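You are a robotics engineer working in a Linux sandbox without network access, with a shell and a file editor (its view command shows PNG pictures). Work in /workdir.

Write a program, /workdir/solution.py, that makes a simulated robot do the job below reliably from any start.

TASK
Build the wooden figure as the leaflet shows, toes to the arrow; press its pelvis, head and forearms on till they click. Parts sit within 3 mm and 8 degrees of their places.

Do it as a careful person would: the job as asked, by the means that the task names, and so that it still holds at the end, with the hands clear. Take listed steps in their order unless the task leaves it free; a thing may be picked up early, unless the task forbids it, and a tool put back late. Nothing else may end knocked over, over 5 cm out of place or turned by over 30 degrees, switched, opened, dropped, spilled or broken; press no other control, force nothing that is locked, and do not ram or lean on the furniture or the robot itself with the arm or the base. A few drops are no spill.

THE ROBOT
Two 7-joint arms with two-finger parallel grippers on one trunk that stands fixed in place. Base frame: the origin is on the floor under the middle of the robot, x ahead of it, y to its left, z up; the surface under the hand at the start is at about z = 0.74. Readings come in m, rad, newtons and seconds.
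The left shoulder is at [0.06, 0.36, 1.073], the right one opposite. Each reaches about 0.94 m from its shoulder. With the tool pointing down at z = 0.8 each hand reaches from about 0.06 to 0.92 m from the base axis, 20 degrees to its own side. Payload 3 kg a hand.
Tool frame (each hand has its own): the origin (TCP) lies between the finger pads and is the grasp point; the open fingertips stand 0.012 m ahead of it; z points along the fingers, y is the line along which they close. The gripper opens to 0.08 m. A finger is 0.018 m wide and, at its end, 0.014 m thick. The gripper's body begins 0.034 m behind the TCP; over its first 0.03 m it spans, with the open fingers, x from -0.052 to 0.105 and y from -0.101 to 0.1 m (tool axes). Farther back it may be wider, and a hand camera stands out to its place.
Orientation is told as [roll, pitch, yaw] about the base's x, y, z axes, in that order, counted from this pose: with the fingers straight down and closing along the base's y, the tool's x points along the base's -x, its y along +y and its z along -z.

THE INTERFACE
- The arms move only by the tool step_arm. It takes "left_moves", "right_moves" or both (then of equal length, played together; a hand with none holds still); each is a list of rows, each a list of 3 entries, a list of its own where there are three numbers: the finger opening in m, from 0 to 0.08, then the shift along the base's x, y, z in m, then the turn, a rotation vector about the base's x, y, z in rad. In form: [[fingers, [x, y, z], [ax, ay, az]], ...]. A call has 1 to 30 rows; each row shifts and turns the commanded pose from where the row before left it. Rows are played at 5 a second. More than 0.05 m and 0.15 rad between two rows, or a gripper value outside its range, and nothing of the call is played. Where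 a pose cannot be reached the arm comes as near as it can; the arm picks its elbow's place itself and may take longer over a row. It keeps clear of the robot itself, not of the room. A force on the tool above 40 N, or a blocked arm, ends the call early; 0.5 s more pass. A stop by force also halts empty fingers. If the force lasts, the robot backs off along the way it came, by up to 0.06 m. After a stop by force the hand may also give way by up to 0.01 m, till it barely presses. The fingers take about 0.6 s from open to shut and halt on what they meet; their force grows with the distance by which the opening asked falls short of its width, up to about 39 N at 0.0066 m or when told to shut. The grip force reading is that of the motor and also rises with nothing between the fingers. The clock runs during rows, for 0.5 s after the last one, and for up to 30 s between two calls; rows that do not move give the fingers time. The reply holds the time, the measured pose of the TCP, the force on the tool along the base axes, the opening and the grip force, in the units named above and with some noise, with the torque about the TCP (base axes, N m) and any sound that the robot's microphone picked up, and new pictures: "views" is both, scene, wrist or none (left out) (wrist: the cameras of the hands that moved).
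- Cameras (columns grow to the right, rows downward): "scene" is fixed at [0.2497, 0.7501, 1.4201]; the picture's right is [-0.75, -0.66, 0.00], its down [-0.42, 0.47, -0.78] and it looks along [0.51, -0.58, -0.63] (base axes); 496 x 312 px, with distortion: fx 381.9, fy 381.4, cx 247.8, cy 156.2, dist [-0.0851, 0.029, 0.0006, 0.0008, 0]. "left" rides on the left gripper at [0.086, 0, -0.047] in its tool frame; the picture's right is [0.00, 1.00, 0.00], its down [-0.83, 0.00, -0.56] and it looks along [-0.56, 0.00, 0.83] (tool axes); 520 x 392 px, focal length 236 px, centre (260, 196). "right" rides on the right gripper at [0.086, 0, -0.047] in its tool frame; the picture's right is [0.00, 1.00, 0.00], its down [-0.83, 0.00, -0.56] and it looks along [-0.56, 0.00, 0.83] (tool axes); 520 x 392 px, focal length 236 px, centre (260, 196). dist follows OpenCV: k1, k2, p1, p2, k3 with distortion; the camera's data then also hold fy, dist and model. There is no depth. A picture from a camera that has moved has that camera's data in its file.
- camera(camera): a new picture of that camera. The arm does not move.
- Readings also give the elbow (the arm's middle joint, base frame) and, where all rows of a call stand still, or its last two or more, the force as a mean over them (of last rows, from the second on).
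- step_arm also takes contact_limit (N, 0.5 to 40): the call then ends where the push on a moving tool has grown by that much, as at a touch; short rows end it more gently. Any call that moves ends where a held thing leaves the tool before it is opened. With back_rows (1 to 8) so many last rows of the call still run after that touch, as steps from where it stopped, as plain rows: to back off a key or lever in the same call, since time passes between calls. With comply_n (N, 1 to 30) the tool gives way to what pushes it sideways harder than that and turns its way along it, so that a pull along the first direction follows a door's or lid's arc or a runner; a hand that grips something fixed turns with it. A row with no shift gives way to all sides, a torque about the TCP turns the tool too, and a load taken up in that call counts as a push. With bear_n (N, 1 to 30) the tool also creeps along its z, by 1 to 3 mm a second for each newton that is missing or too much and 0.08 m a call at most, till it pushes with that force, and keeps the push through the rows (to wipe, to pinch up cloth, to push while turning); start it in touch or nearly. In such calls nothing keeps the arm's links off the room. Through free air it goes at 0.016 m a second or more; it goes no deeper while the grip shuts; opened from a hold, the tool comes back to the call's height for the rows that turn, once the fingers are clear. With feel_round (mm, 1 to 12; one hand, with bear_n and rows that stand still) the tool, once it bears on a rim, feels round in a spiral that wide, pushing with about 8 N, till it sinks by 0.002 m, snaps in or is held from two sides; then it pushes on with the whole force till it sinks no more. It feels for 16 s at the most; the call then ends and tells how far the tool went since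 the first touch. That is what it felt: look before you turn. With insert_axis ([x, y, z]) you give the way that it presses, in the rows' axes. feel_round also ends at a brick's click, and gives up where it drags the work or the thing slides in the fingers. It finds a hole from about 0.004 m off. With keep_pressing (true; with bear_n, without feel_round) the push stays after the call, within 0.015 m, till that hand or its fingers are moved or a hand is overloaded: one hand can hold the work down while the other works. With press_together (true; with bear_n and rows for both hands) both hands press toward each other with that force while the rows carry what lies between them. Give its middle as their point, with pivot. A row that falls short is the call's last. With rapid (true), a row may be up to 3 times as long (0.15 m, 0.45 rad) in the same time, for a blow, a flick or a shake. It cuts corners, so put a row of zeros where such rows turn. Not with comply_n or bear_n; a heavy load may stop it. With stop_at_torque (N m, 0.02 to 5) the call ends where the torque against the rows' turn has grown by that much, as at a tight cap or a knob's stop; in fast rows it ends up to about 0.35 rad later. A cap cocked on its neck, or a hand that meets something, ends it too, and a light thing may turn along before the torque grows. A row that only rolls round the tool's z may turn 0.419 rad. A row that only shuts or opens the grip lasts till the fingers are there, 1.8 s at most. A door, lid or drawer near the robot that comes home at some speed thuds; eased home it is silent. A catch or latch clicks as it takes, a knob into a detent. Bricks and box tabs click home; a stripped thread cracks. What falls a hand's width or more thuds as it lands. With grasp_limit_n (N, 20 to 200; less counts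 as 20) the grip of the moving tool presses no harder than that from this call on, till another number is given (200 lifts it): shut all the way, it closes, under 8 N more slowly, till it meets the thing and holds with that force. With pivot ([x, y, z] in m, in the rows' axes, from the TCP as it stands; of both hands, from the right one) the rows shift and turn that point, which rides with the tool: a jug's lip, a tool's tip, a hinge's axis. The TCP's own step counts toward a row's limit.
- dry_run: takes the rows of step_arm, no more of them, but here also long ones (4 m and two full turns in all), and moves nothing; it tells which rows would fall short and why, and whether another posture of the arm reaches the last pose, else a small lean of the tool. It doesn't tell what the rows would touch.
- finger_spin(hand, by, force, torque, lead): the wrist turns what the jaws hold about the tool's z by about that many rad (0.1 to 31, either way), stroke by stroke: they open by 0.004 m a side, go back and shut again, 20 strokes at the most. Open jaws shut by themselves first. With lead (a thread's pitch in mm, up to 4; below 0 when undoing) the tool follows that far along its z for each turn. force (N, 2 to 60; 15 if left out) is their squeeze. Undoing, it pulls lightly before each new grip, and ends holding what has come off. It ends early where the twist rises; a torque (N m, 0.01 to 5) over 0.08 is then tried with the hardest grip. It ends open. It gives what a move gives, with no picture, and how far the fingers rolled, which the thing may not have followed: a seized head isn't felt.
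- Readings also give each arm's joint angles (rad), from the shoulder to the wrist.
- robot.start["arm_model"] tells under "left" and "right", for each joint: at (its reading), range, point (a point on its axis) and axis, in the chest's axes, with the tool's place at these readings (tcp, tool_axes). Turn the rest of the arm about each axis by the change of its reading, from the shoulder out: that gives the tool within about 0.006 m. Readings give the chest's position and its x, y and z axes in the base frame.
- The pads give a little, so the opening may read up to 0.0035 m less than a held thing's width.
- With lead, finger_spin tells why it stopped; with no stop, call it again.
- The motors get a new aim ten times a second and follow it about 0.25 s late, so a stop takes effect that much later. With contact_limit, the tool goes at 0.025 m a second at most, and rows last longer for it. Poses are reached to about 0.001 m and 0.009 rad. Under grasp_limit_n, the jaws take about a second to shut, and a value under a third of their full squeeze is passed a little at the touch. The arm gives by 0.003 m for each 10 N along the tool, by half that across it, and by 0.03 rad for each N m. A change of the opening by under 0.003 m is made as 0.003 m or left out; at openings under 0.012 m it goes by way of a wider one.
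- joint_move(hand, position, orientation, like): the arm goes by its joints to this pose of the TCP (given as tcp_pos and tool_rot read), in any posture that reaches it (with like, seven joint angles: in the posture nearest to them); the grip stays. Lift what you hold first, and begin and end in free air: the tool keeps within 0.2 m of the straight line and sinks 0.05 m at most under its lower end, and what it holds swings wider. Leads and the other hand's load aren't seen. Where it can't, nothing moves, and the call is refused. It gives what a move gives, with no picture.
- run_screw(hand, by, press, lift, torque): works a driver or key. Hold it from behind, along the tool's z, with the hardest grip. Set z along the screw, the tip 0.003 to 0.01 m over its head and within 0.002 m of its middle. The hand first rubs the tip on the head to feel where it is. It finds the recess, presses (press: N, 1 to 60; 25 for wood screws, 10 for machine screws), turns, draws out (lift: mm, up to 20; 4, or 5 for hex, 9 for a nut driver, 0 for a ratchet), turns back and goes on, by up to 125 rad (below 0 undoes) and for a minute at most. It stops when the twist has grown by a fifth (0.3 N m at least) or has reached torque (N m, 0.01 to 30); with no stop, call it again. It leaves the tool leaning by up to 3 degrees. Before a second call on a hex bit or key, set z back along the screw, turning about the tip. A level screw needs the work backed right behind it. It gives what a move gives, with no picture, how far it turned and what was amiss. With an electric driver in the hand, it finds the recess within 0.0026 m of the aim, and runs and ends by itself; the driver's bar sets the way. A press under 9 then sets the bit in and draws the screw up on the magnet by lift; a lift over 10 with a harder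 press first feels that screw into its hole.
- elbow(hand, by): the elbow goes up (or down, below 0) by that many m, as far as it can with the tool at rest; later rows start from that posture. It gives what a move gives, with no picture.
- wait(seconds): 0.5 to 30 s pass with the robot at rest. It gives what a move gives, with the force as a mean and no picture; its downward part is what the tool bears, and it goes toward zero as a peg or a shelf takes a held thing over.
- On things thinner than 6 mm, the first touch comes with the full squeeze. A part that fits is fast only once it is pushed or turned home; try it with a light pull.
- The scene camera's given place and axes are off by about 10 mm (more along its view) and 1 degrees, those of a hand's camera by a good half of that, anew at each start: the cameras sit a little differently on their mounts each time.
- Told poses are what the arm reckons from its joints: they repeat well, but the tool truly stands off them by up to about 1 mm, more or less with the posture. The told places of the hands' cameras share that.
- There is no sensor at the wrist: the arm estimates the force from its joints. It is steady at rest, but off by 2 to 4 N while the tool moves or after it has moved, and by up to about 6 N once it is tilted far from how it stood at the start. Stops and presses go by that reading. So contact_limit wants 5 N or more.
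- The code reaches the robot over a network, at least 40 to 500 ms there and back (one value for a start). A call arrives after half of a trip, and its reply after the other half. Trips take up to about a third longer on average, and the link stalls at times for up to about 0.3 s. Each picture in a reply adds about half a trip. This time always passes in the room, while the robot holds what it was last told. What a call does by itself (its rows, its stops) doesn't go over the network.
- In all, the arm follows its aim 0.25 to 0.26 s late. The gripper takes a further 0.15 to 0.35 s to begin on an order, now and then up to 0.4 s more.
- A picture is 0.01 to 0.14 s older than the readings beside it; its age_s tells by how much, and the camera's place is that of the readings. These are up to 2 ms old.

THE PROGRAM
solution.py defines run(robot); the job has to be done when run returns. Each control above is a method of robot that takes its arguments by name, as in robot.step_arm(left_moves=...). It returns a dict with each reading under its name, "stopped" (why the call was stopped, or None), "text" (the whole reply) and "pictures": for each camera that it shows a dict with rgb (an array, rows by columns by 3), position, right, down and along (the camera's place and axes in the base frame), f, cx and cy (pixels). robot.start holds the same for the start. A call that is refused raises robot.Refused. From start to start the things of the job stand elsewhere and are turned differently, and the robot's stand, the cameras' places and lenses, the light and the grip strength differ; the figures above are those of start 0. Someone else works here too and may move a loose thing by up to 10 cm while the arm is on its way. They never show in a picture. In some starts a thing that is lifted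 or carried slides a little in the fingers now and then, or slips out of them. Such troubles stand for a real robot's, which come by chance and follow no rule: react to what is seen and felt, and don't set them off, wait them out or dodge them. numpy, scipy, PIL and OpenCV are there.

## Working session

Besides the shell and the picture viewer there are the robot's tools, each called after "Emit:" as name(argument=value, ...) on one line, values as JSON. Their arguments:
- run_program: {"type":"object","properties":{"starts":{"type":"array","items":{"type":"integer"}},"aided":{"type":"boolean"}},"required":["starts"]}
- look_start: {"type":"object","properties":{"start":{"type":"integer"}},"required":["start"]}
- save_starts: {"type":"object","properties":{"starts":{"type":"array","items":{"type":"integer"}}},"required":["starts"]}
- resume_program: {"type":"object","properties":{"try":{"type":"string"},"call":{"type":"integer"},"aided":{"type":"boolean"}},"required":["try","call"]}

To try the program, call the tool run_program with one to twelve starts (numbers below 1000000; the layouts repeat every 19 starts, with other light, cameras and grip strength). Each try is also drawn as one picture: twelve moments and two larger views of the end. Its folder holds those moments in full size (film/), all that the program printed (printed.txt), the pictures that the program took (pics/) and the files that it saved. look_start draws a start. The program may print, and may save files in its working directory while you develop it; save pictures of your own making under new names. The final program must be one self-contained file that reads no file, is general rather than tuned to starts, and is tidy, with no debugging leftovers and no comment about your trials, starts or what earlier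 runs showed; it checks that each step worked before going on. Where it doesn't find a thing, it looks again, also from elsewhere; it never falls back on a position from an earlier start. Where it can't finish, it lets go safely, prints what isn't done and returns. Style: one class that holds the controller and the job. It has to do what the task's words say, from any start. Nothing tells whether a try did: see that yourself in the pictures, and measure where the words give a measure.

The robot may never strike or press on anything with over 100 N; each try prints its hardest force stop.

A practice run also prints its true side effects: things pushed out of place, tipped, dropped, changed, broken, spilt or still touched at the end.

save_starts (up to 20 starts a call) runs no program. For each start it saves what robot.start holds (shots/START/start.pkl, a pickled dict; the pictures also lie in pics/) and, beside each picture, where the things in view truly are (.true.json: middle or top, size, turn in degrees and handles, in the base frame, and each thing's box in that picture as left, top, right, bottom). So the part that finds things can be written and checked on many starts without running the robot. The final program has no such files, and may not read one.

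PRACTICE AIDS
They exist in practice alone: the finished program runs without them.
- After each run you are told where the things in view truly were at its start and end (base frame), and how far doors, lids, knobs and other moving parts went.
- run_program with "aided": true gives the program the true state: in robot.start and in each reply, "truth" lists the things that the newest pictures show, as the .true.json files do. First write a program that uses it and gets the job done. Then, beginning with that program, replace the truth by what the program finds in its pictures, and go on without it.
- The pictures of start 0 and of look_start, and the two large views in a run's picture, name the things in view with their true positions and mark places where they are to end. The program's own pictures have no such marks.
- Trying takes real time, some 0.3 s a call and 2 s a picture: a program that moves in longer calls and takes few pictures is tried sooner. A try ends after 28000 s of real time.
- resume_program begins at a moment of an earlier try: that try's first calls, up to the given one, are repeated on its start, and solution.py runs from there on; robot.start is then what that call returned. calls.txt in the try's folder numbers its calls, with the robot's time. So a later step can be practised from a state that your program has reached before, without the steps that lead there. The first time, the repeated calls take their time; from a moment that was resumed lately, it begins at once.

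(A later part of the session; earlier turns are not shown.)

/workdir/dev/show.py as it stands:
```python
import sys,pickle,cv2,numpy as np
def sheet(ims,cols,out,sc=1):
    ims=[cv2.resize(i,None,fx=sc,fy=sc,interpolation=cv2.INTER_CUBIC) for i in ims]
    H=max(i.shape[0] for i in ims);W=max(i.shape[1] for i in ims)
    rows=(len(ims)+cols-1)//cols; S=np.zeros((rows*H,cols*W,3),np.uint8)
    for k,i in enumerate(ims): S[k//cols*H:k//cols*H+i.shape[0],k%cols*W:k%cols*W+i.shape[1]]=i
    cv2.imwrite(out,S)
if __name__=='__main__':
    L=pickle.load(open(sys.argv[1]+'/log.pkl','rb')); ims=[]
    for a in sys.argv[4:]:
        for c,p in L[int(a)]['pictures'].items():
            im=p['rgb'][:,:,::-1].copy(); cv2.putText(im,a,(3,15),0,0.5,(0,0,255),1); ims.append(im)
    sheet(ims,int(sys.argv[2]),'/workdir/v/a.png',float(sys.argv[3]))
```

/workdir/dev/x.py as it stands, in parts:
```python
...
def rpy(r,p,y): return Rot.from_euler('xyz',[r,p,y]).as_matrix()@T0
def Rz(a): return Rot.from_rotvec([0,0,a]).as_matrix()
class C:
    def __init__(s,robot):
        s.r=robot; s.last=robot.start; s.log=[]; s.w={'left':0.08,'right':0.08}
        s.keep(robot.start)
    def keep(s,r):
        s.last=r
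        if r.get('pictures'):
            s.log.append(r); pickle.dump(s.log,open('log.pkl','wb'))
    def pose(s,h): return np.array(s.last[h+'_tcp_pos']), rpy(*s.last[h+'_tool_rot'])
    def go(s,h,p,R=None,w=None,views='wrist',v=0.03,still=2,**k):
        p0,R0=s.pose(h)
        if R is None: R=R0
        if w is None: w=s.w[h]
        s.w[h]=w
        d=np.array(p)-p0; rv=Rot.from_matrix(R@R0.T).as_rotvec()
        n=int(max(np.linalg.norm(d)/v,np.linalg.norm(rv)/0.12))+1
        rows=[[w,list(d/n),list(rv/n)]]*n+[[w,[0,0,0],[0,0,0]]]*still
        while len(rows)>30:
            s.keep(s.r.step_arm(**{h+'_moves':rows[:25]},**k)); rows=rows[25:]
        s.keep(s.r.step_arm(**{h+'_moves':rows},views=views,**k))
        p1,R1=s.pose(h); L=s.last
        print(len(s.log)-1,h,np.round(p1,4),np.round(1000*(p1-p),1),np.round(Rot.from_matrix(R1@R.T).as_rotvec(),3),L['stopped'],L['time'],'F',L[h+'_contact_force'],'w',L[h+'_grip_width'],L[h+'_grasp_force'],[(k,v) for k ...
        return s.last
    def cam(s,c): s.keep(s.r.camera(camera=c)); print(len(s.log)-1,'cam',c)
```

View /workdir/v/b.png

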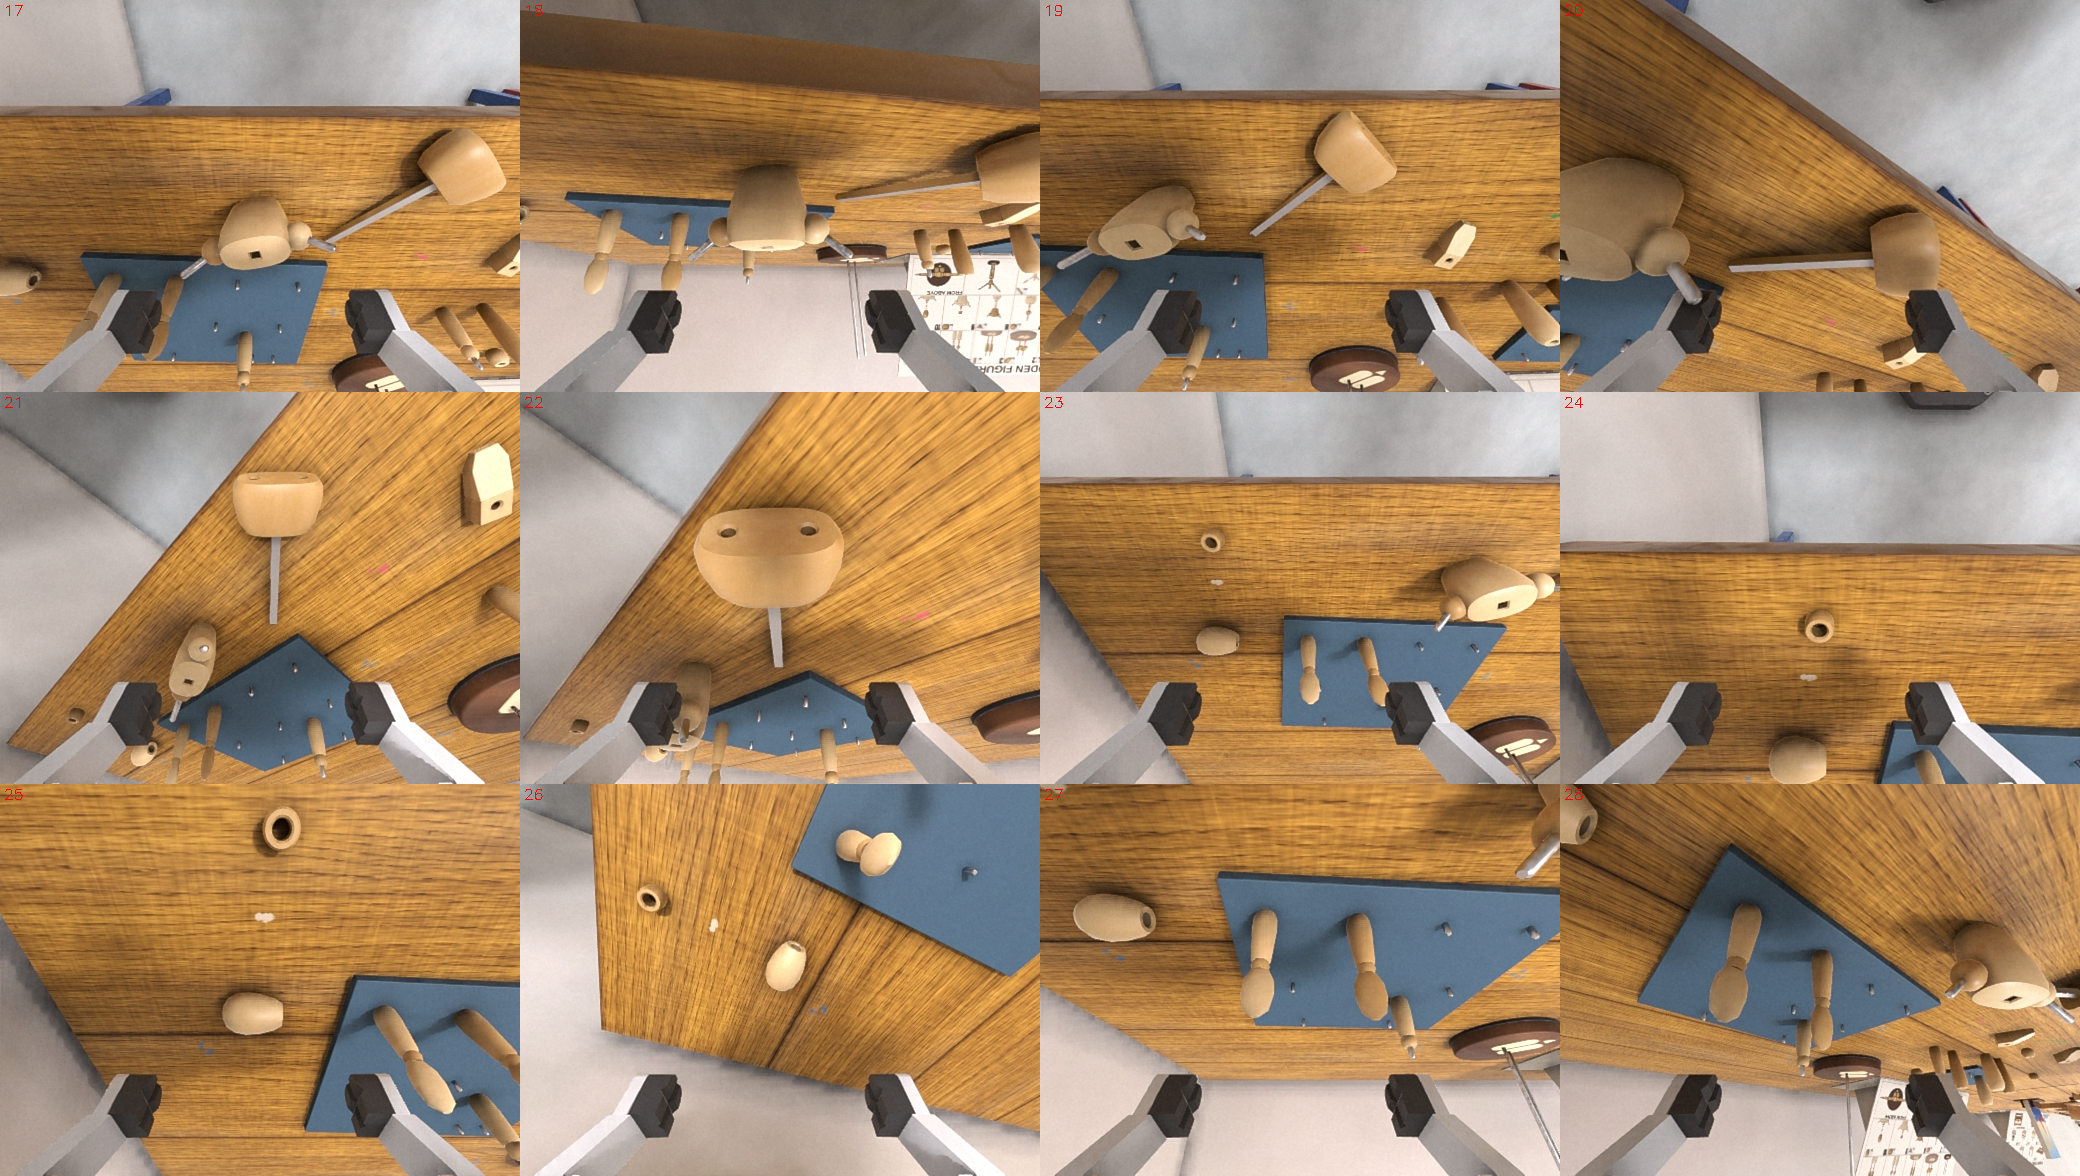

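View /workdir/v/a.png

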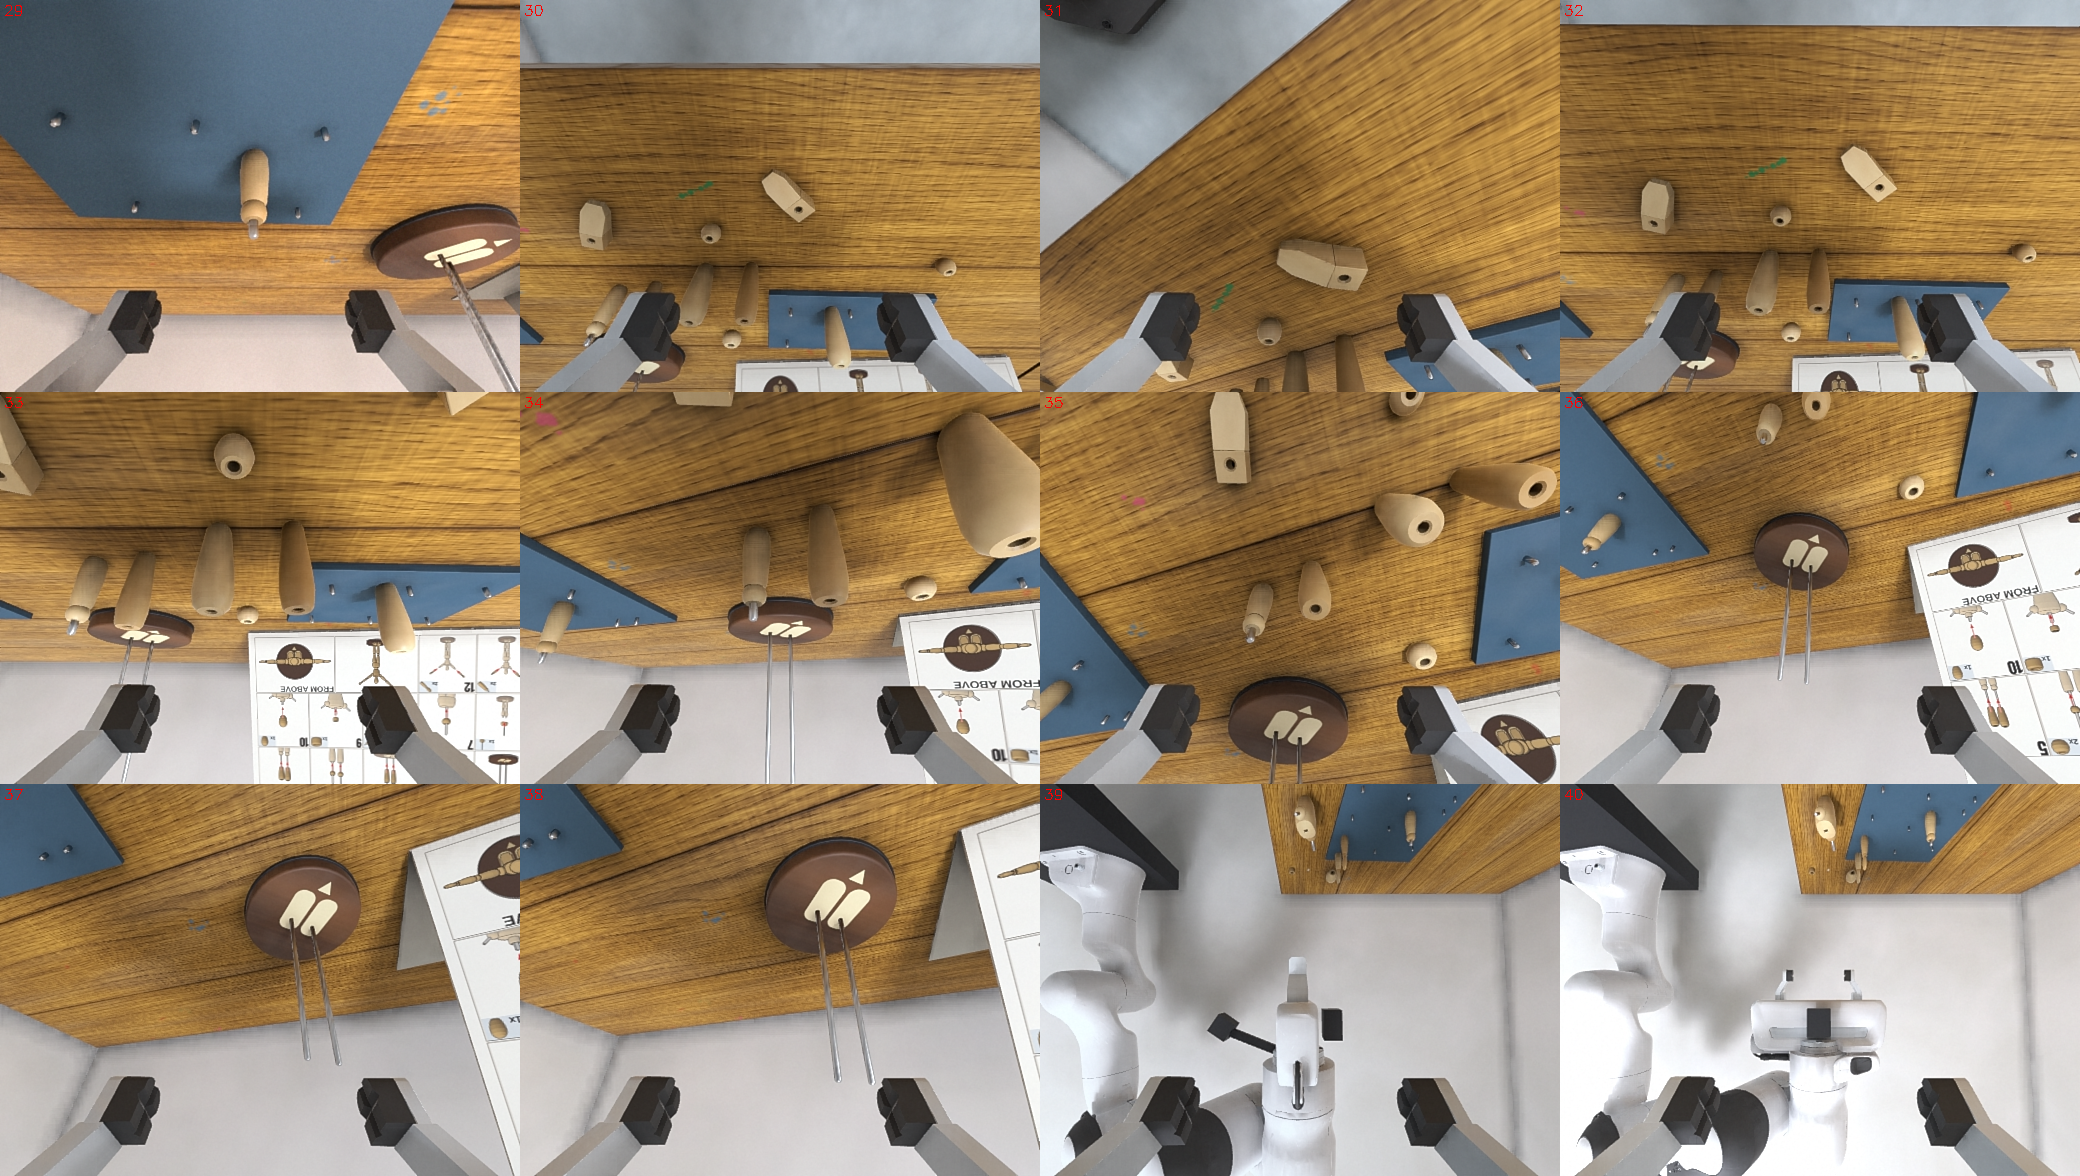

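```bash
cd /workdir; cat > dev/cal.py <<'E'
import numpy as np, cv2, pickle, sys, time
from scipy.spatial.transform import Rotation as Rot
from scipy.optimize import least_squares
sys.path.insert(0,'/workdir/dev')
from x import rpy
np.set_printoptions(precision=4,suppress=True,linewidth=200)
def told(p):
    R=np.column_stack([p['right'],p['down'],p['along']]); u,_,vt=np.linalg.svd(R); return np.array(p['position'],float),u@vt
def true_cam(p,x):
    c,R=told(p); return c+R@x[:3], R@Rot.from_rotvec(x[3:6]).as_matrix(), p['f']*(1+x[7])
def proj(cam,P,p):
    c,R,f=cam; q=(P-c)@R; return q[...,:2]/q[...,2:]*f+[p['cx']-.5,p['cy']-.5]
def back(cam,uv,z,p):
    c,R,f=cam; d=np.c_[(uv-[p['cx']-.5,p['cy']-.5])/f,np.ones(len(uv))]@R.T; return c+d*((z-c[2])/d[:,2])[:,None]
def tablemask(rgb):
    b=cv2.GaussianBlur(rgb.astype(np.float32),(0,0),1.5)+1
    return ((b[...,2]/b[...,0]<0.5)&(b[...,1]/b[...,0]>0.55)&(b[...,1]/b[...,0]<0.9)).astype(np.uint8)
def calibrate(pics,free_f=False,verbose=True):
    x=np.zeros(8); res=0.0008
    cen=np.mean([back(true_cam(p,x),np.array([[260.,170]]),0.74,p)[0] for p in pics],0)
    n=420; g=(np.arange(n)-n/2)*res
    for it,srch in enumerate([26,6,3]):
        G=np.stack(np.broadcast_arrays(cen[0]+g[None,:],cen[1]+g[:,None],0.74+x[6]),-1)
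        O=[];M=[]
        for p in pics:
            cam=true_cam(p,x); uv=proj(cam,G,p).astype(np.float32)
            gr=np.log(p['rgb'][...,:2].astype(np.float32).mean(2)+10)
            o=cv2.remap(gr,uv[...,0],uv[...,1],cv2.INTER_CUBIC)
            o=cv2.GaussianBlur(o,(0,0),0.8)-cv2.GaussianBlur(o,(0,0),4)
            m=cv2.remap(tablemask(p['rgb']),uv[...,0],uv[...,1],cv2.INTER_NEAREST)
            d=G-cam[0]; dist=np.linalg.norm(d,axis=2)
            m=m*((d@cam[1][:,2]>0.02)&(dist<0.42)&(-d[...,2]/dist>0.5))
            O.append(o*cv2.erode(m,np.ones((5,5))));M.append(m)
        obs=[];hp=20
        for i in range(len(pics)):
            for j in range(i+1,len(pics)):
                ok=cv2.blur((M[i]*M[j]).astype(np.float32),(2*hp+1,)*2)>0.93
                A=[];B=[]
                for r in range(hp+srch,n-hp-srch,24):
                    for c in range(hp+srch,n-hp-srch,24):
                        if not ok[r,c]: continue
                        S=cv2.matchTemplate(O[j][r-hp-srch:r+hp+srch+1,c-hp-srch:c+hp+srch+1],O[i][r-hp:r+hp+1,c-hp:c+hp+1],cv2.TM_CCOEFF_NORMED)
                        _,v,_,(a,b)=cv2.minMaxLoc(S)
                        if v<0.55 or min(a,b)<1 or max(a,b)>2*srch-1: continue
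                        s=S[b-1:b+2,a-1:a+2]
                        H=np.array([[s[1,0]+s[1,2]-2*v,(s[2,2]+s[0,0]-s[0,2]-s[2,0])/4],[0,s[0,1]+s[2,1]-2*v]]);H[1,0]=H[0,1]
                        if np.linalg.det(H)<1e-5: continue
                        d=-np.linalg.solve(H,[(s[1,2]-s[1,0])/2,(s[2,1]-s[0,1])/2])
                        if abs(d).max()>1: continue
                        A.append(G[r,c]);B.append(G[r,c]+res*np.r_[a-srch+d[0],b-srch+d[1],0])
                if A: obs.append((i,j,proj(true_cam(pics[i],x),np.array(A),pics[i]),proj(true_cam(pics[j],x),np.array(B),pics[j])))
        def f(x):
            cams=[true_cam(p,x) for p in pics]
            r=[((back(cams[i],a,0.74+x[6],pics[i])-back(cams[j],b,0.74+x[6],pics[j]))[:,:2]*1000).ravel() for i,j,a,b in obs]
            return np.concatenate(r+[[x[7]*(1 if free_f else 1e5)]])
        for sc in ([5,1.5,0.5] if it==0 else [0.4]):
            x=least_squares(f,x,loss='cauchy',f_scale=sc,x_scale=0.001).x
        r=f(x)
        if verbose: print(it,len(r)//2,'med',np.median(abs(r)).round(3),x*1000)
    return x
if __name__=='__main__':
    L=pickle.load(open('runs/003_start0/log.pkl','rb'))
    X={}
    for h,idx in [('left',range(1,9)),('right',range(9,17))]:
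        t=time.time()
        pics=[L[i]['pictures'][h] for i in idx]
        X[h]=calibrate(pics); print(time.time()-t); calibrate(pics,True)
        calibrate(pics[1:6]);
        for i in list(idx)[:8]:
            c,R=told(L[i]['pictures'][h]); T=rpy(*L[i][h+'_tool_rot']); print(T.T@(c-L[i][h+'_tcp_pos'])*1000,Rot.from_matrix(T.T@R).as_euler('xyz'))
    pickle.dump(X,open('dev/cal0.pkl','wb'))
E
python3 dev/cal.py
```

```text
0 2969 med 0.179 [ -0.8808  -5.9471   4.7018 -14.1123   3.882   -4.8173  -0.98     0.0002]
1 3299 med 0.17 [ -0.8495  -5.9499   4.7237 -14.0658   3.71    -4.8464  -0.9887   0.0002]
2 3271 med 0.167 [ -0.843   -5.9337   4.7264 -14.0126   3.6915  -4.8648  -0.9733   0.0002]
2.3856165409088135
0 2969 med 0.176 [ -0.8874  -5.8716   4.2356 -13.8273   3.896   -4.8277  -0.9722   2.1792]
1 3302 med 0.166 [ -0.8519  -5.8784   4.2306 -13.8099   3.7059  -4.8619  -0.9778   2.2875]
2 3269 med 0.165 [ -0.842   -5.8601   4.2189 -13.7489   3.6732  -4.8833  -0.9633   2.3628]
0 1125 med 0.117 [  0.0875  -3.6097   7.5085 -11.6078   0.0376  -6.084    5.2492   0.    ]
1 1049 med 0.1 [  0.002   -4.3758   6.2642 -11.6391   0.3594  -6.0221   2.4606   0.    ]
2 1063 med 0.102 [  0.0102  -4.4143   6.1906 -11.6113   0.3208  -6.0401   2.2703   0.    ]
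[ 86.   -0.5 -47. ] [-0.597  -0.0027  1.5698]
[ 85.847   -0.2573 -46.8751] [-0.5956 -0.0033  1.5707]
[ 85.8143   0.2475 -47.004 ] [-0.5961 -0.0011  1.5689]
[ 85.7593  -0.3399 -47.4106] [-0.5993 -0.0022  1.5695]
[ 86.0799  -0.0979 -47.0345] [-0.5959 -0.0029  1.5715]
[ 85.9055  -0.0565 -46.936 ] [-0.5969 -0.0025  1.5695]
[ 86.3084  -0.2507 -46.9176] [-0.5976 -0.003   1.5712]
[ 86.5423  -0.3892 -47.0763] [-0.5964 -0.0023  1.5688]
0 1424 med 0.131 [ 1.5854 -5.2182 -3.5553  7.8368  6.6394 -0.8672  0.7253  0.0001]
1 1595 med 0.121 [ 1.6573 -5.1414 -3.5784  8.156   6.2892 -1.1664  0.7772  0.0002]
2 1607 med 0.122 [ 1.6741 -5.1465 -3.6135  8.1681  6.2141 -1.2182  0.7906  0.0002]
1.4124870300292969
0 1424 med 0.124 [ 1.6372 -5.0597 -4.1147  8.3739  6.4275 -0.7999  0.7375  2.8865]
1 1591 med 0.108 [ 1.7452 -4.9472 -4.4332  8.78    5.9478 -1.0326  0.7865  4.2594]
2 1608 med 0.109 [ 1.7683 -4.9578 -4.4574  8.7681  5.8564 -1.054   0.7988  4.2067]
0 471 med 0.075 [ 2.4545 -7.3628 -8.3614  9.6384  4.0116 -1.2222 -8.858   0.    ]
1 624 med 0.073 [  2.5367  -7.8958  -9.1309   9.2248   3.7803  -1.4125 -10.4051   0.    ]
2 657 med 0.072 [  2.5488  -7.9731  -9.3153   9.288    3.7482  -1.4385 -10.7675   0.    ]
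[ 85.7   0.  -48.1] [-0.5969 -0.0025  1.5698]
[ 86.1924   0.401  -47.886 ] [-0.5971 -0.0024  1.5716]
[ 85.8344   0.0557 -48.0484] [-0.595  -0.003   1.5694]
[ 86.2197  -0.0279 -48.001 ] [-0.5982 -0.0006  1.5703]
[ 86.2655   0.6136 -47.6472] [-0.5974 -0.0012  1.5718]
[ 86.1679   0.0762 -48.0248] [-0.5981 -0.0033  1.57  ]
[ 86.1623   0.3464 -47.7509] [-0.5974 -0.0023  1.5706]
[ 85.7832   0.4914 -47.8395] [-0.5976 -0.0032  1.5693]
```

```bash
cd /workdir; cat > dev/m1.py <<'E'
from cal import *
from show import sheet
L=pickle.load(open('runs/003_start0/log.pkl','rb'));X=pickle.load(open('dev/cal0.pkl','rb'))
def rect(i,o,ex,ey,W,H,res):
    (h,p),=L[i]['pictures'].items(); cam=true_cam(p,X[h])
    a=(np.arange(W)-W/2+.5)*res;b=(np.arange(H)-H/2+.5)*res
    G=np.array(o)+a[None,:,None]*np.array(ex)-b[:,None,None]*np.array(ey)
    uv=proj(cam,G,p).astype(np.float32)
    im=cv2.remap(p['rgb'][...,::-1],uv[...,0],uv[...,1],cv2.INTER_CUBIC)
    st=int(round(0.01/res))
    for r in range(H//2%st,H,st):
        for c in range(W//2%st,W,st): cv2.drawMarker(im,(c,r),(255,0,0) if (r,c)!=(H//2,W//2) else (0,0,255),0,5)
    return im
def ax(y): return Rz(y)[:,0],Rz(y)[:,1]
from x import Rz
if __name__=='__main__':
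    ex,ey=ax(np.radians(-130))
    ims=[rect(i,[0.952,0.067,z],ex,ey,750,750,0.0002) for i,z in [(36,0.758),(38,0.758)]]
    def crop(i,u,v,r):
        (h,p),=L[i]['pictures'].items(); return cv2.resize(p['rgb'][v-r:v+r,u-r:u+r,::-1],(750,750),interpolation=cv2.INTER_CUBIC)
    ims+=[crop(30,140,325,50),crop(39,255,235,95),crop(40,260,235,95),crop(38,295,275,35)]
    sheet(ims,3,'v/a.png',0.9)
E
python3 dev/m1.py
```

```text
(no output)
```

View /workdir/v/a.png

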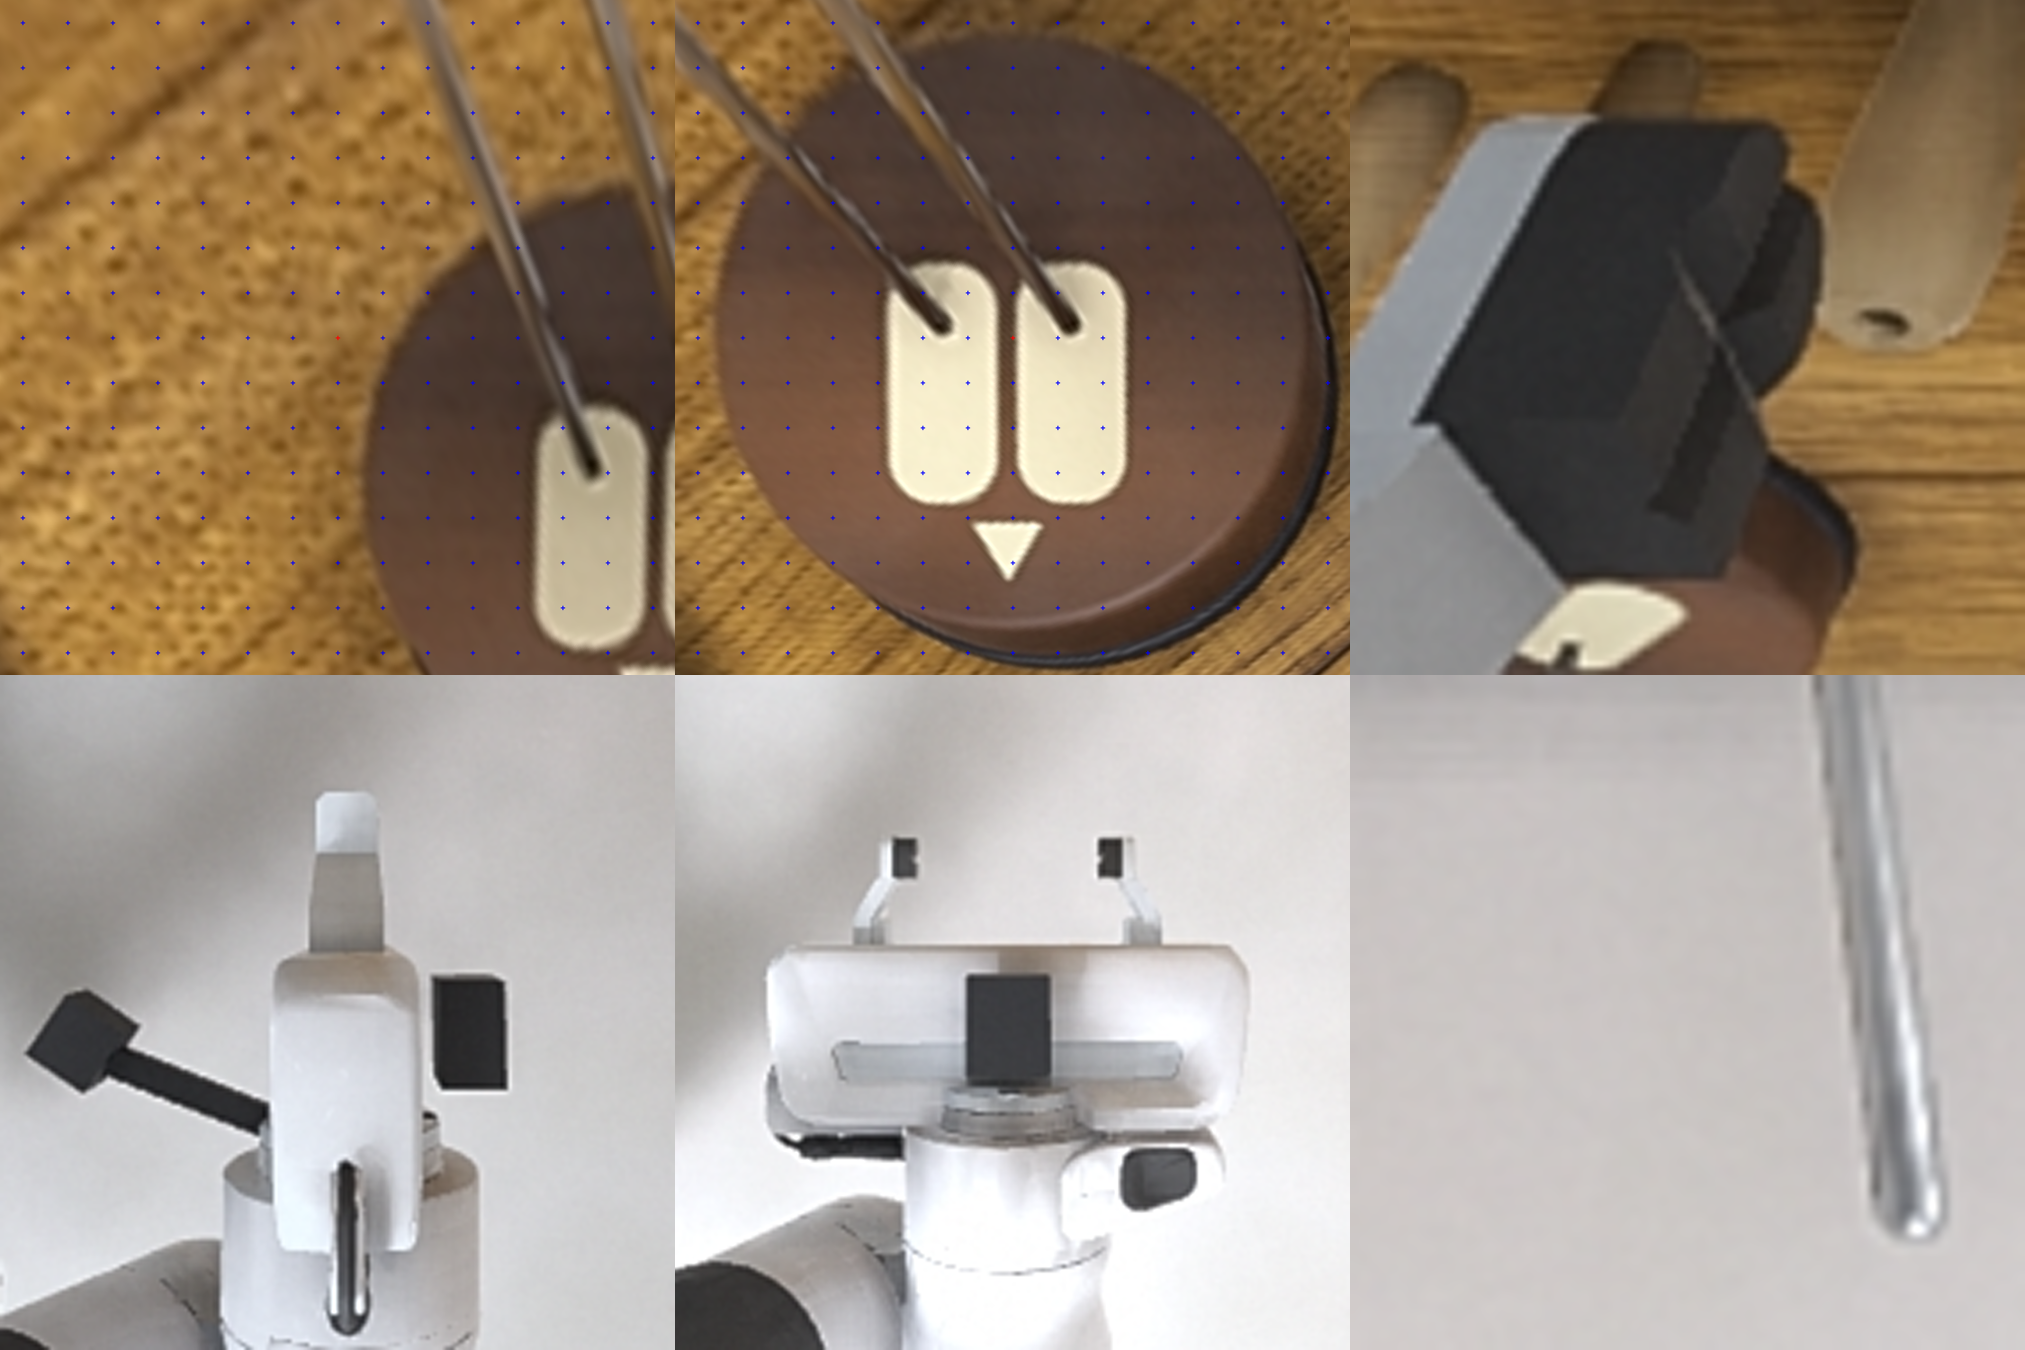

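```bash
cd /workdir; python3 - <<'E'
import re
s=open('dev/x.py').read()
s=s.replace("        s.last=r\n","        s.last={**s.last,**r} if 'left_tcp_pos' not in r else r\n        for t in r.get('truth',[]): pass\n        if r.get('truth'): s.truth=r['truth']\n")
s+='''
    def T(s,name,near=None):
        c=[t for t in s.truth if name in t['name']]
        if near is not None: c.sort(key=lambda t:np.linalg.norm(np.array(t['centre'][:2])-near[:2]))
        return np.array(c[0]['centre']),np.radians(c[0]['yaw']),c[0]
    def fine(s,h,p,R=None,n=2,**k):
        for i in range(n): s.go(h,p,R,views='none' if i<n-1 else k.pop('views','none'),**k)
    def grip(s,h,w,views='none',**k):
        s.w[h]=w; s.keep(s.r.step_arm(**{h+'_moves':[[w,[0,0,0],[0,0,0]]]*4},views=views,**k)); L=s.last
        print(len(s.log)-1,'grip',L[h+'_grip_width'],L[h+'_grasp_force'],L[h+'_contact_force'],L['stopped'],extra(L))
    def calib(s,h,y):
        for p,R in [([0.62,y,0.95],rpy(0,0,0)),([0.62,y,0.95],rpy(0,0.5,0)),([0.62,y,0.95],rpy(0,0.3,0.9)),([0.62,y,0.95],rpy(0,0.3,-0.9)),([0.62,y,0.95],rpy(0.45,0.3,0)),([0.62,y,0.95],rpy(-0.45,0.3,0)),([0.62,y,1.02],rpy(0,0.3,0)),([0.55,y,0.88],rpy(0,-0.25,0))]:
            s.go(h,p,R)
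def extra(L):
    return [l for l in L['text'].split('\\n') if not l.startswith(('left_','right_','time','chest','left joints','right joints'))]
'''
s=s.replace("[(k,v) for k,v in L.items() if 'sound' in k or 'hear' in k]","extra(L)")
open('dev/x.py','w').write(s)
E
cat > solution.py <<'E'
import sys; sys.path.insert(0,'/workdir/dev')
from x import *
def run(robot):
    c=C(robot)
    c.calib('right',-0.3); 
    c.go('right',[0.45,-0.35,1.05],rpy(0,0,0),views='none')
    c.calib('left',0.3)
    h='left'
    c.go(h,[0.6,0.1,1.0],rpy(0,0,0))
    b,by,_=c.T('base')
    c.go(h,[b[0],b[1],0.96],rpy(0,0,by+np.pi/2)); 
    b,by,_=c.T('base'); print('base',b,by)
    R=rpy(0,0,by+np.pi/2)
    c.go(h,[b[0],b[1],0.96],R,w=0.05)
    c.fine(h,[b[0],b[1],0.905],R,views='wrist')
    c.keep(robot.wait(seconds=1)); print(c.last['left_contact_force'])
    c.grip(h,0.0,views='wrist')
    c.go(h,[b[0],b[1],0.925],R,v=0.005); c.keep(robot.wait(seconds=1)); print(c.last['left_contact_force'],c.T('base'))
    c.go(h,[b[0],b[1],0.900],R,v=0.004,contact_limit=8)
    c.grip(h,0.05,views='wrist')
    c.go(h,[b[0],b[1],1.0],R)
    b,by,_=c.T('base'); print('base',b,by)
    ex=Rz(by)[:,0]
    # observer
    c.go('right',[0.52,-0.04,0.99],Rz(1.2)@rpy(0,-0.977,0),views='none')
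    show=np.array([0.52,-0.04,0.945])+Rz(1.2)[:,0]*0.045
    show=np.array([0.57,0.09,0.95])
    for name,near,hz,side in [('foot',[0.62,0.17],0.014,1),('shin',[0.56,0.12],0.04,1),('knee',[0.64,0.08],0.0135,1),('thigh',[0.55,0.07],0.04,1)]:
        c.go('right',[0.45,-0.25,1.05],Rz(1.2)@rpy(0,-0.977,0),views='none')
        p,y,t=c.T(name,np.array(near))
        c.go(h,[p[0],p[1],1.0],rpy(0,0,0),w=0.04)
        p,y,t=c.T(name,p); print(t)
        if name=='foot':
            yaw=(y+np.pi/2+np.pi/2)%np.pi-np.pi/2; g=p+Rz(y)[:,1]*0.0
        else: yaw=-0.0; g=p
        R=rpy(0,0,yaw); z=t['foot_top_z'][0]+hz
        c.go(h,[g[0],g[1],z+0.05],R)
        c.fine(h,[g[0],g[1],z],R,views='wrist')
        c.grip(h,0.0,views='wrist')
        c.go(h,[g[0],g[1],1.0],R)
        c.go(h,show+[0,0,hz-0.01],rpy(0,0,1.2),views='none')
        c.go('right',[0.545,0.025,0.99],Rz(1.2)@rpy(0,-0.977,0),views='none') if 0 else None
        c.go('right',[0.535,0.0,0.99],Rz(1.2)@rpy(0,-0.977,0))
        c.go(h,show+[0.02,0.05,hz-0.01],rpy(0,0,1.2-1.0),views='none'); c.cam('right')
        c.go('right',[0.45,-0.25,1.05],Rz(1.2)@rpy(0,-0.977,0),views='none')
        b,by,_=c.T('base'); ex=Rz(by)[:,0]
        rod=b+ex*0.014*side
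        if name=='foot':
            R=Rz(by-y)@R; q=rod-Rz(by)[:,1]*0.0125
        else: R=rpy(0,0,by+np.pi/2); q=rod
        c.go(h,[q[0],q[1],0.99],R,views='none')
        c.fine(h,[q[0],q[1],0.924+hz+0.004],R,views='wrist')
        c.go(h,[q[0],q[1],0.90],R,v=0.004,contact_limit=6)
        c.grip(h,0.03,views='wrist')
        c.go(h,[q[0],q[1],1.0],R); print(c.T(name,rod)[2],c.T('base')[2])
E
```

```text
(no output)
```

Emit:
run_program(starts=[5], aided=true)

```text
start 5: the program crashed; ended at 55 s after 20 calls; force stops 0; side effects: none; picture: runs/004_start5/film.png
truly, at the start (base frame, m): figure base middle [0.707, -0.039, 0.832], turned -74.0 degrees; figure foot middle [0.569, -0.111, 0.747], turned -177.0 degrees; figure shin middle [0.852, -0.026, 0.769], turned 178.0 degrees; knee ball middle [0.644, 0.079, 0.747], turned 31.0 degrees; figure thigh middle [0.551, 0.073, 0.769], turned 132.0 degrees; figure foot middle [0.622, 0.169, 0.747], turned -160.0 degrees; figure shin middle [0.564, 0.124, 0.769], turned -179.0 degrees; knee ball middle [0.528, 0.337, 0.747], turned -96.0 degrees; figure thigh middle [0.744, 0.214, 0.777], turned 103.0 degrees; waist ball middle [0.709, -0.422, 0.756], turned -53.0 degrees; figure chest middle [0.912, -0.133, 0.77], turned 141.0 degrees; figure neck middle [0.819, -0.219, 0.754], turned -47.0 degrees; upper arm middle [0.789, -0.151, 0.77], turned 157.0 degrees; upper arm middle [0.864, -0.225, 0.77], turned -58.0 degrees; figure pelvis middle [0.783, -0.211, 0.757], turned 163.0 degrees; figure head middle [0.554, -0.219, 0.753], turned 54.0 degrees
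truly, at the end (base frame, m): figure base middle [0.707, -0.039, 0.832], turned -74.0 degrees; figure foot middle [0.569, -0.111, 0.747], turned -177.0 degrees; figure shin middle [0.852, -0.026, 0.769], turned 178.0 degrees; knee ball middle [0.644, 0.079, 0.747], turned 31.0 degrees; figure thigh middle [0.551, 0.073, 0.769], turned 132.0 degrees; figure foot middle [0.622, 0.169, 0.747], turned -160.0 degrees; figure shin middle [0.564, 0.124, 0.769], turned -179.0 degrees; knee ball middle [0.528, 0.337, 0.747], turned -96.0 degrees; figure thigh middle [0.744, 0.214, 0.777], turned 103.0 degrees; waist ball middle [0.709, -0.422, 0.756], turned -53.0 degrees; figure chest middle [0.912, -0.133, 0.77], turned 141.0 degrees; figure neck middle [0.819, -0.219, 0.754], turned -47.0 degrees; upper arm middle [0.789, -0.151, 0.77], turned 157.0 degrees; upper arm middle [0.864, -0.225, 0.77], turned -58.0 degrees; figure pelvis middle [0.783, -0.211, 0.757], turned 163.0 degrees; figure head middle [0.554, -0.219, 0.753], turned 54.0 degrees
[-0.3, 0.0, -0.1] w 0.0799 0.1 []
6 right [ 0.6204 -0.3     0.9491] [ 0.4  0.  -0.9] [ 0.009 -0.    -0.004] None 17.7 F [1.1, 0.5, -2.2] w 0.0799 0.1 []
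7 right [ 0.6195 -0.2997  1.0203] [-0.5  0.3  0.3] [-0.005 -0.001  0.001] None 19.9 F [-2.2, 0.9, -0.2] w 0.0799 0.1 []
8 right [ 0.5496 -0.2993  0.8795] [-0.4  0.7 -0.5] [-0.002  0.002 -0.003] None 22.4 F [1.3, 0.4, -0.3] w 0.0799 0.1 []
8 right [ 0.4505 -0.3497  1.0507] [0.5 0.3 0.7] [ 0.005 -0.002  0.004] None 25.2 F [0.1, 1.2, -0.9] w 0.0799 0.0 []
9 left [0.6201 0.2997 0.9503] [ 0.1 -0.3  0.3] [0. 0. 0.] None 27.6 F [-0.2, 1.0, 0.3] w 0.0799 0.0 []
10 left [0.6203 0.3    0.9498] [ 0.3  0.  -0.2] [-0.002  0.003 -0.002] None 30.0 F [-0.3, 0.6, 0.6] w 0.0799 0.0 []
11 left [0.6204 0.3008 0.9495] [ 0.4  0.8 -0.5] [ 0.001 -0.001  0.004] None 32.9 F [-1.1, -0.2, -1.3] w 0.0799 0.1 []
12 left [0.6203 0.2986 0.9496] [ 0.3 -1.4 -0.4] [-0.002 -0.002 -0.004] None 37.5 F [-0.5, 1.3, -0.1] w 0.0799 0.1 []
13 left [0.6207 0.3005 0.9491] [ 0.7  0.5 -0.9] [ 0.002 -0.004  0.001] None 40.4 F [-0.6, -0.2, 0.5] w 0.0799 0.1 []
14 left [0.6199 0.2998 0.9504] [-0.1 -0.2  0.4] [-0.002 -0.001  0.001] None 43.4 F [-0.3, 0.5, -0.3] w 0.0799 0.2 []
15 left [0.6195 0.2997 1.0206] [-0.5 -0.3  0.6] [ 0.003  0.002 -0.001] None 45.5 F [0.3, 0.8, 0.8] w 0.0799 0.1 []
16 left [0.5498 0.2993 0.8793] [-0.2 -0.7 -0.7] [0.002 0.002 0.002] None 48.1 F [0.0, 0.6, 0.1] w 0.0799 0.0 []
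17 left [0.6    0.1001 1.    ] [0.  0.1 0. ] [-0.004  0.    -0.002] None 51.1 F [-0.5, 0.7, -0.5] w 0.0799 0.0 []
18 left [ 0.707  -0.0383  0.9595] [ 0.   0.7 -0.5] [-0.001 -0.003 -0.   ] None 53.6 F [-1.3, 0.9, 0.4] w 0.0799 0.0 []
base [ 0.707 -0.039  0.832] -1.2915436464758039
19 left [ 0.7076 -0.0393  0.9609] [ 0.6 -0.3  0.9] [-0.001  0.004 -0.   ] None 55.2 F [-0.9, 0.3, -1.3] w 0.0499 0.1 []
Traceback (most recent call last):
  File "solution.py", line 15, in run
    c.fine(h,[b[0],b[1],0.905],R,views='wrist')
    ~~~~~~^^^^^^^^^^^^^^^^^^^^^^^^^^^^^^^^^^^^^
  File "/workdir/dev/x.py", line 38, in fine
    for i in range(n): s.go(h,p,R,views='none' if i<n-1 else k.pop('views','none'),**k)
                       ~~~~^^^^^^^^^^^^^^^^^^^^^^^^^^^^^^^^^^^^^^^^^^^^^^^^^^^^^^^^^^^^
TypeError: x.C.go() got multiple values for keyword argument 'views'
```

```bash
cd /workdir; python3 - <<'E'
s=open('dev/x.py').read()
s=s.replace("        for i in range(n): s.go(h,p,R,views='none' if i<n-1 else k.pop('views','none'),**k)","        vw=k.pop('views','none')\n        for i in range(n): s.go(h,p,R,views='none' if i<n-1 else vw,**k)")
s=s.replace("class C:","import builtins\ndef print(*a):\n    with open('out.txt','a') as f: builtins.print(*a,file=f)\nclass C:")
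s=s.replace("print(len(s.log)-1,h,np.round(p1,4),np.round(1000*(p1-p),1),np.round(Rot.from_matrix(R1@R.T).as_rotvec(),3),L['stopped'],L['time'],'F',L[h+'_contact_force'],'w',L[h+'_grip_width'],L[h+'_grasp_force'],extra(L))","print(len(s.log)-1,h[0],np.round(p1[2],4),np.round(1000*(p1-p),1),np.round(1000*Rot.from_matrix(R1@R.T).as_rotvec()).astype(int),L['stopped'] or '',L['time'],L[h+'_contact_force'],L[h+'_grip_width'],*extra(L))")
open('dev/x.py','w').write(s)
E
```

```text
(no output)
```

Emit:
run_program(starts=[5], aided=true)

```text
start 5: the program ran to its end; ended at 251 s after 102 calls; force stops 1, the hardest at 40 N; side effects: none; picture: runs/005_start5/film.png
truly, at the start (base frame, m): figure base middle [0.707, -0.039, 0.832], turned -74.0 degrees; figure foot middle [0.569, -0.111, 0.747], turned -177.0 degrees; figure shin middle [0.852, -0.026, 0.769], turned 178.0 degrees; knee ball middle [0.644, 0.079, 0.747], turned 31.0 degrees; figure thigh middle [0.551, 0.073, 0.769], turned 132.0 degrees; figure foot middle [0.622, 0.169, 0.747], turned -160.0 degrees; figure shin middle [0.564, 0.124, 0.769], turned -179.0 degrees; knee ball middle [0.528, 0.337, 0.747], turned -96.0 degrees; figure thigh middle [0.744, 0.214, 0.777], turned 103.0 degrees; waist ball middle [0.709, -0.422, 0.756], turned -53.0 degrees; figure chest middle [0.912, -0.133, 0.77], turned 141.0 degrees; figure neck middle [0.819, -0.219, 0.754], turned -47.0 degrees; upper arm middle [0.789, -0.151, 0.77], turned 157.0 degrees; upper arm middle [0.864, -0.225, 0.77], turned -58.0 degrees; figure pelvis middle [0.783, -0.211, 0.757], turned 163.0 degrees; figure head middle [0.554, -0.219, 0.753], turned 54.0 degrees
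truly, at the end (base frame, m): figure base middle [0.707, -0.039, 0.832], turned -74.0 degrees; figure foot middle [0.569, -0.111, 0.747], turned -177.0 degrees; figure shin middle [0.852, -0.026, 0.769], turned 178.0 degrees; knee ball middle [0.711, -0.052, 0.842], turned 30.0 degrees; figure thigh middle [0.711, -0.052, 0.878], turned 114.0 degrees; figure foot middle [0.7, -0.058, 0.769], turned -62.0 degrees; figure shin middle [0.711, -0.052, 0.806], turned -149.0 degrees; knee ball middle [0.528, 0.337, 0.747], turned -96.0 degrees; figure thigh middle [0.744, 0.214, 0.777], turned 103.0 degrees; figure chest middle [0.912, -0.133, 0.77], turned 141.0 degrees; figure neck middle [0.819, -0.219, 0.754], turned -47.0 degrees; upper arm middle [0.789, -0.151, 0.77], turned 157.0 degrees; upper arm middle [0.864, -0.225, 0.77], turned -58.0 degrees; figure pelvis middle [0.783, -0.211, 0.757], turned 163.0 degrees; figure head middle [0.554, -0.219, 0.753], turned 54.0 degrees; peg board middle [0.72, -0.31, 0.749], turned -90.0 degrees
```

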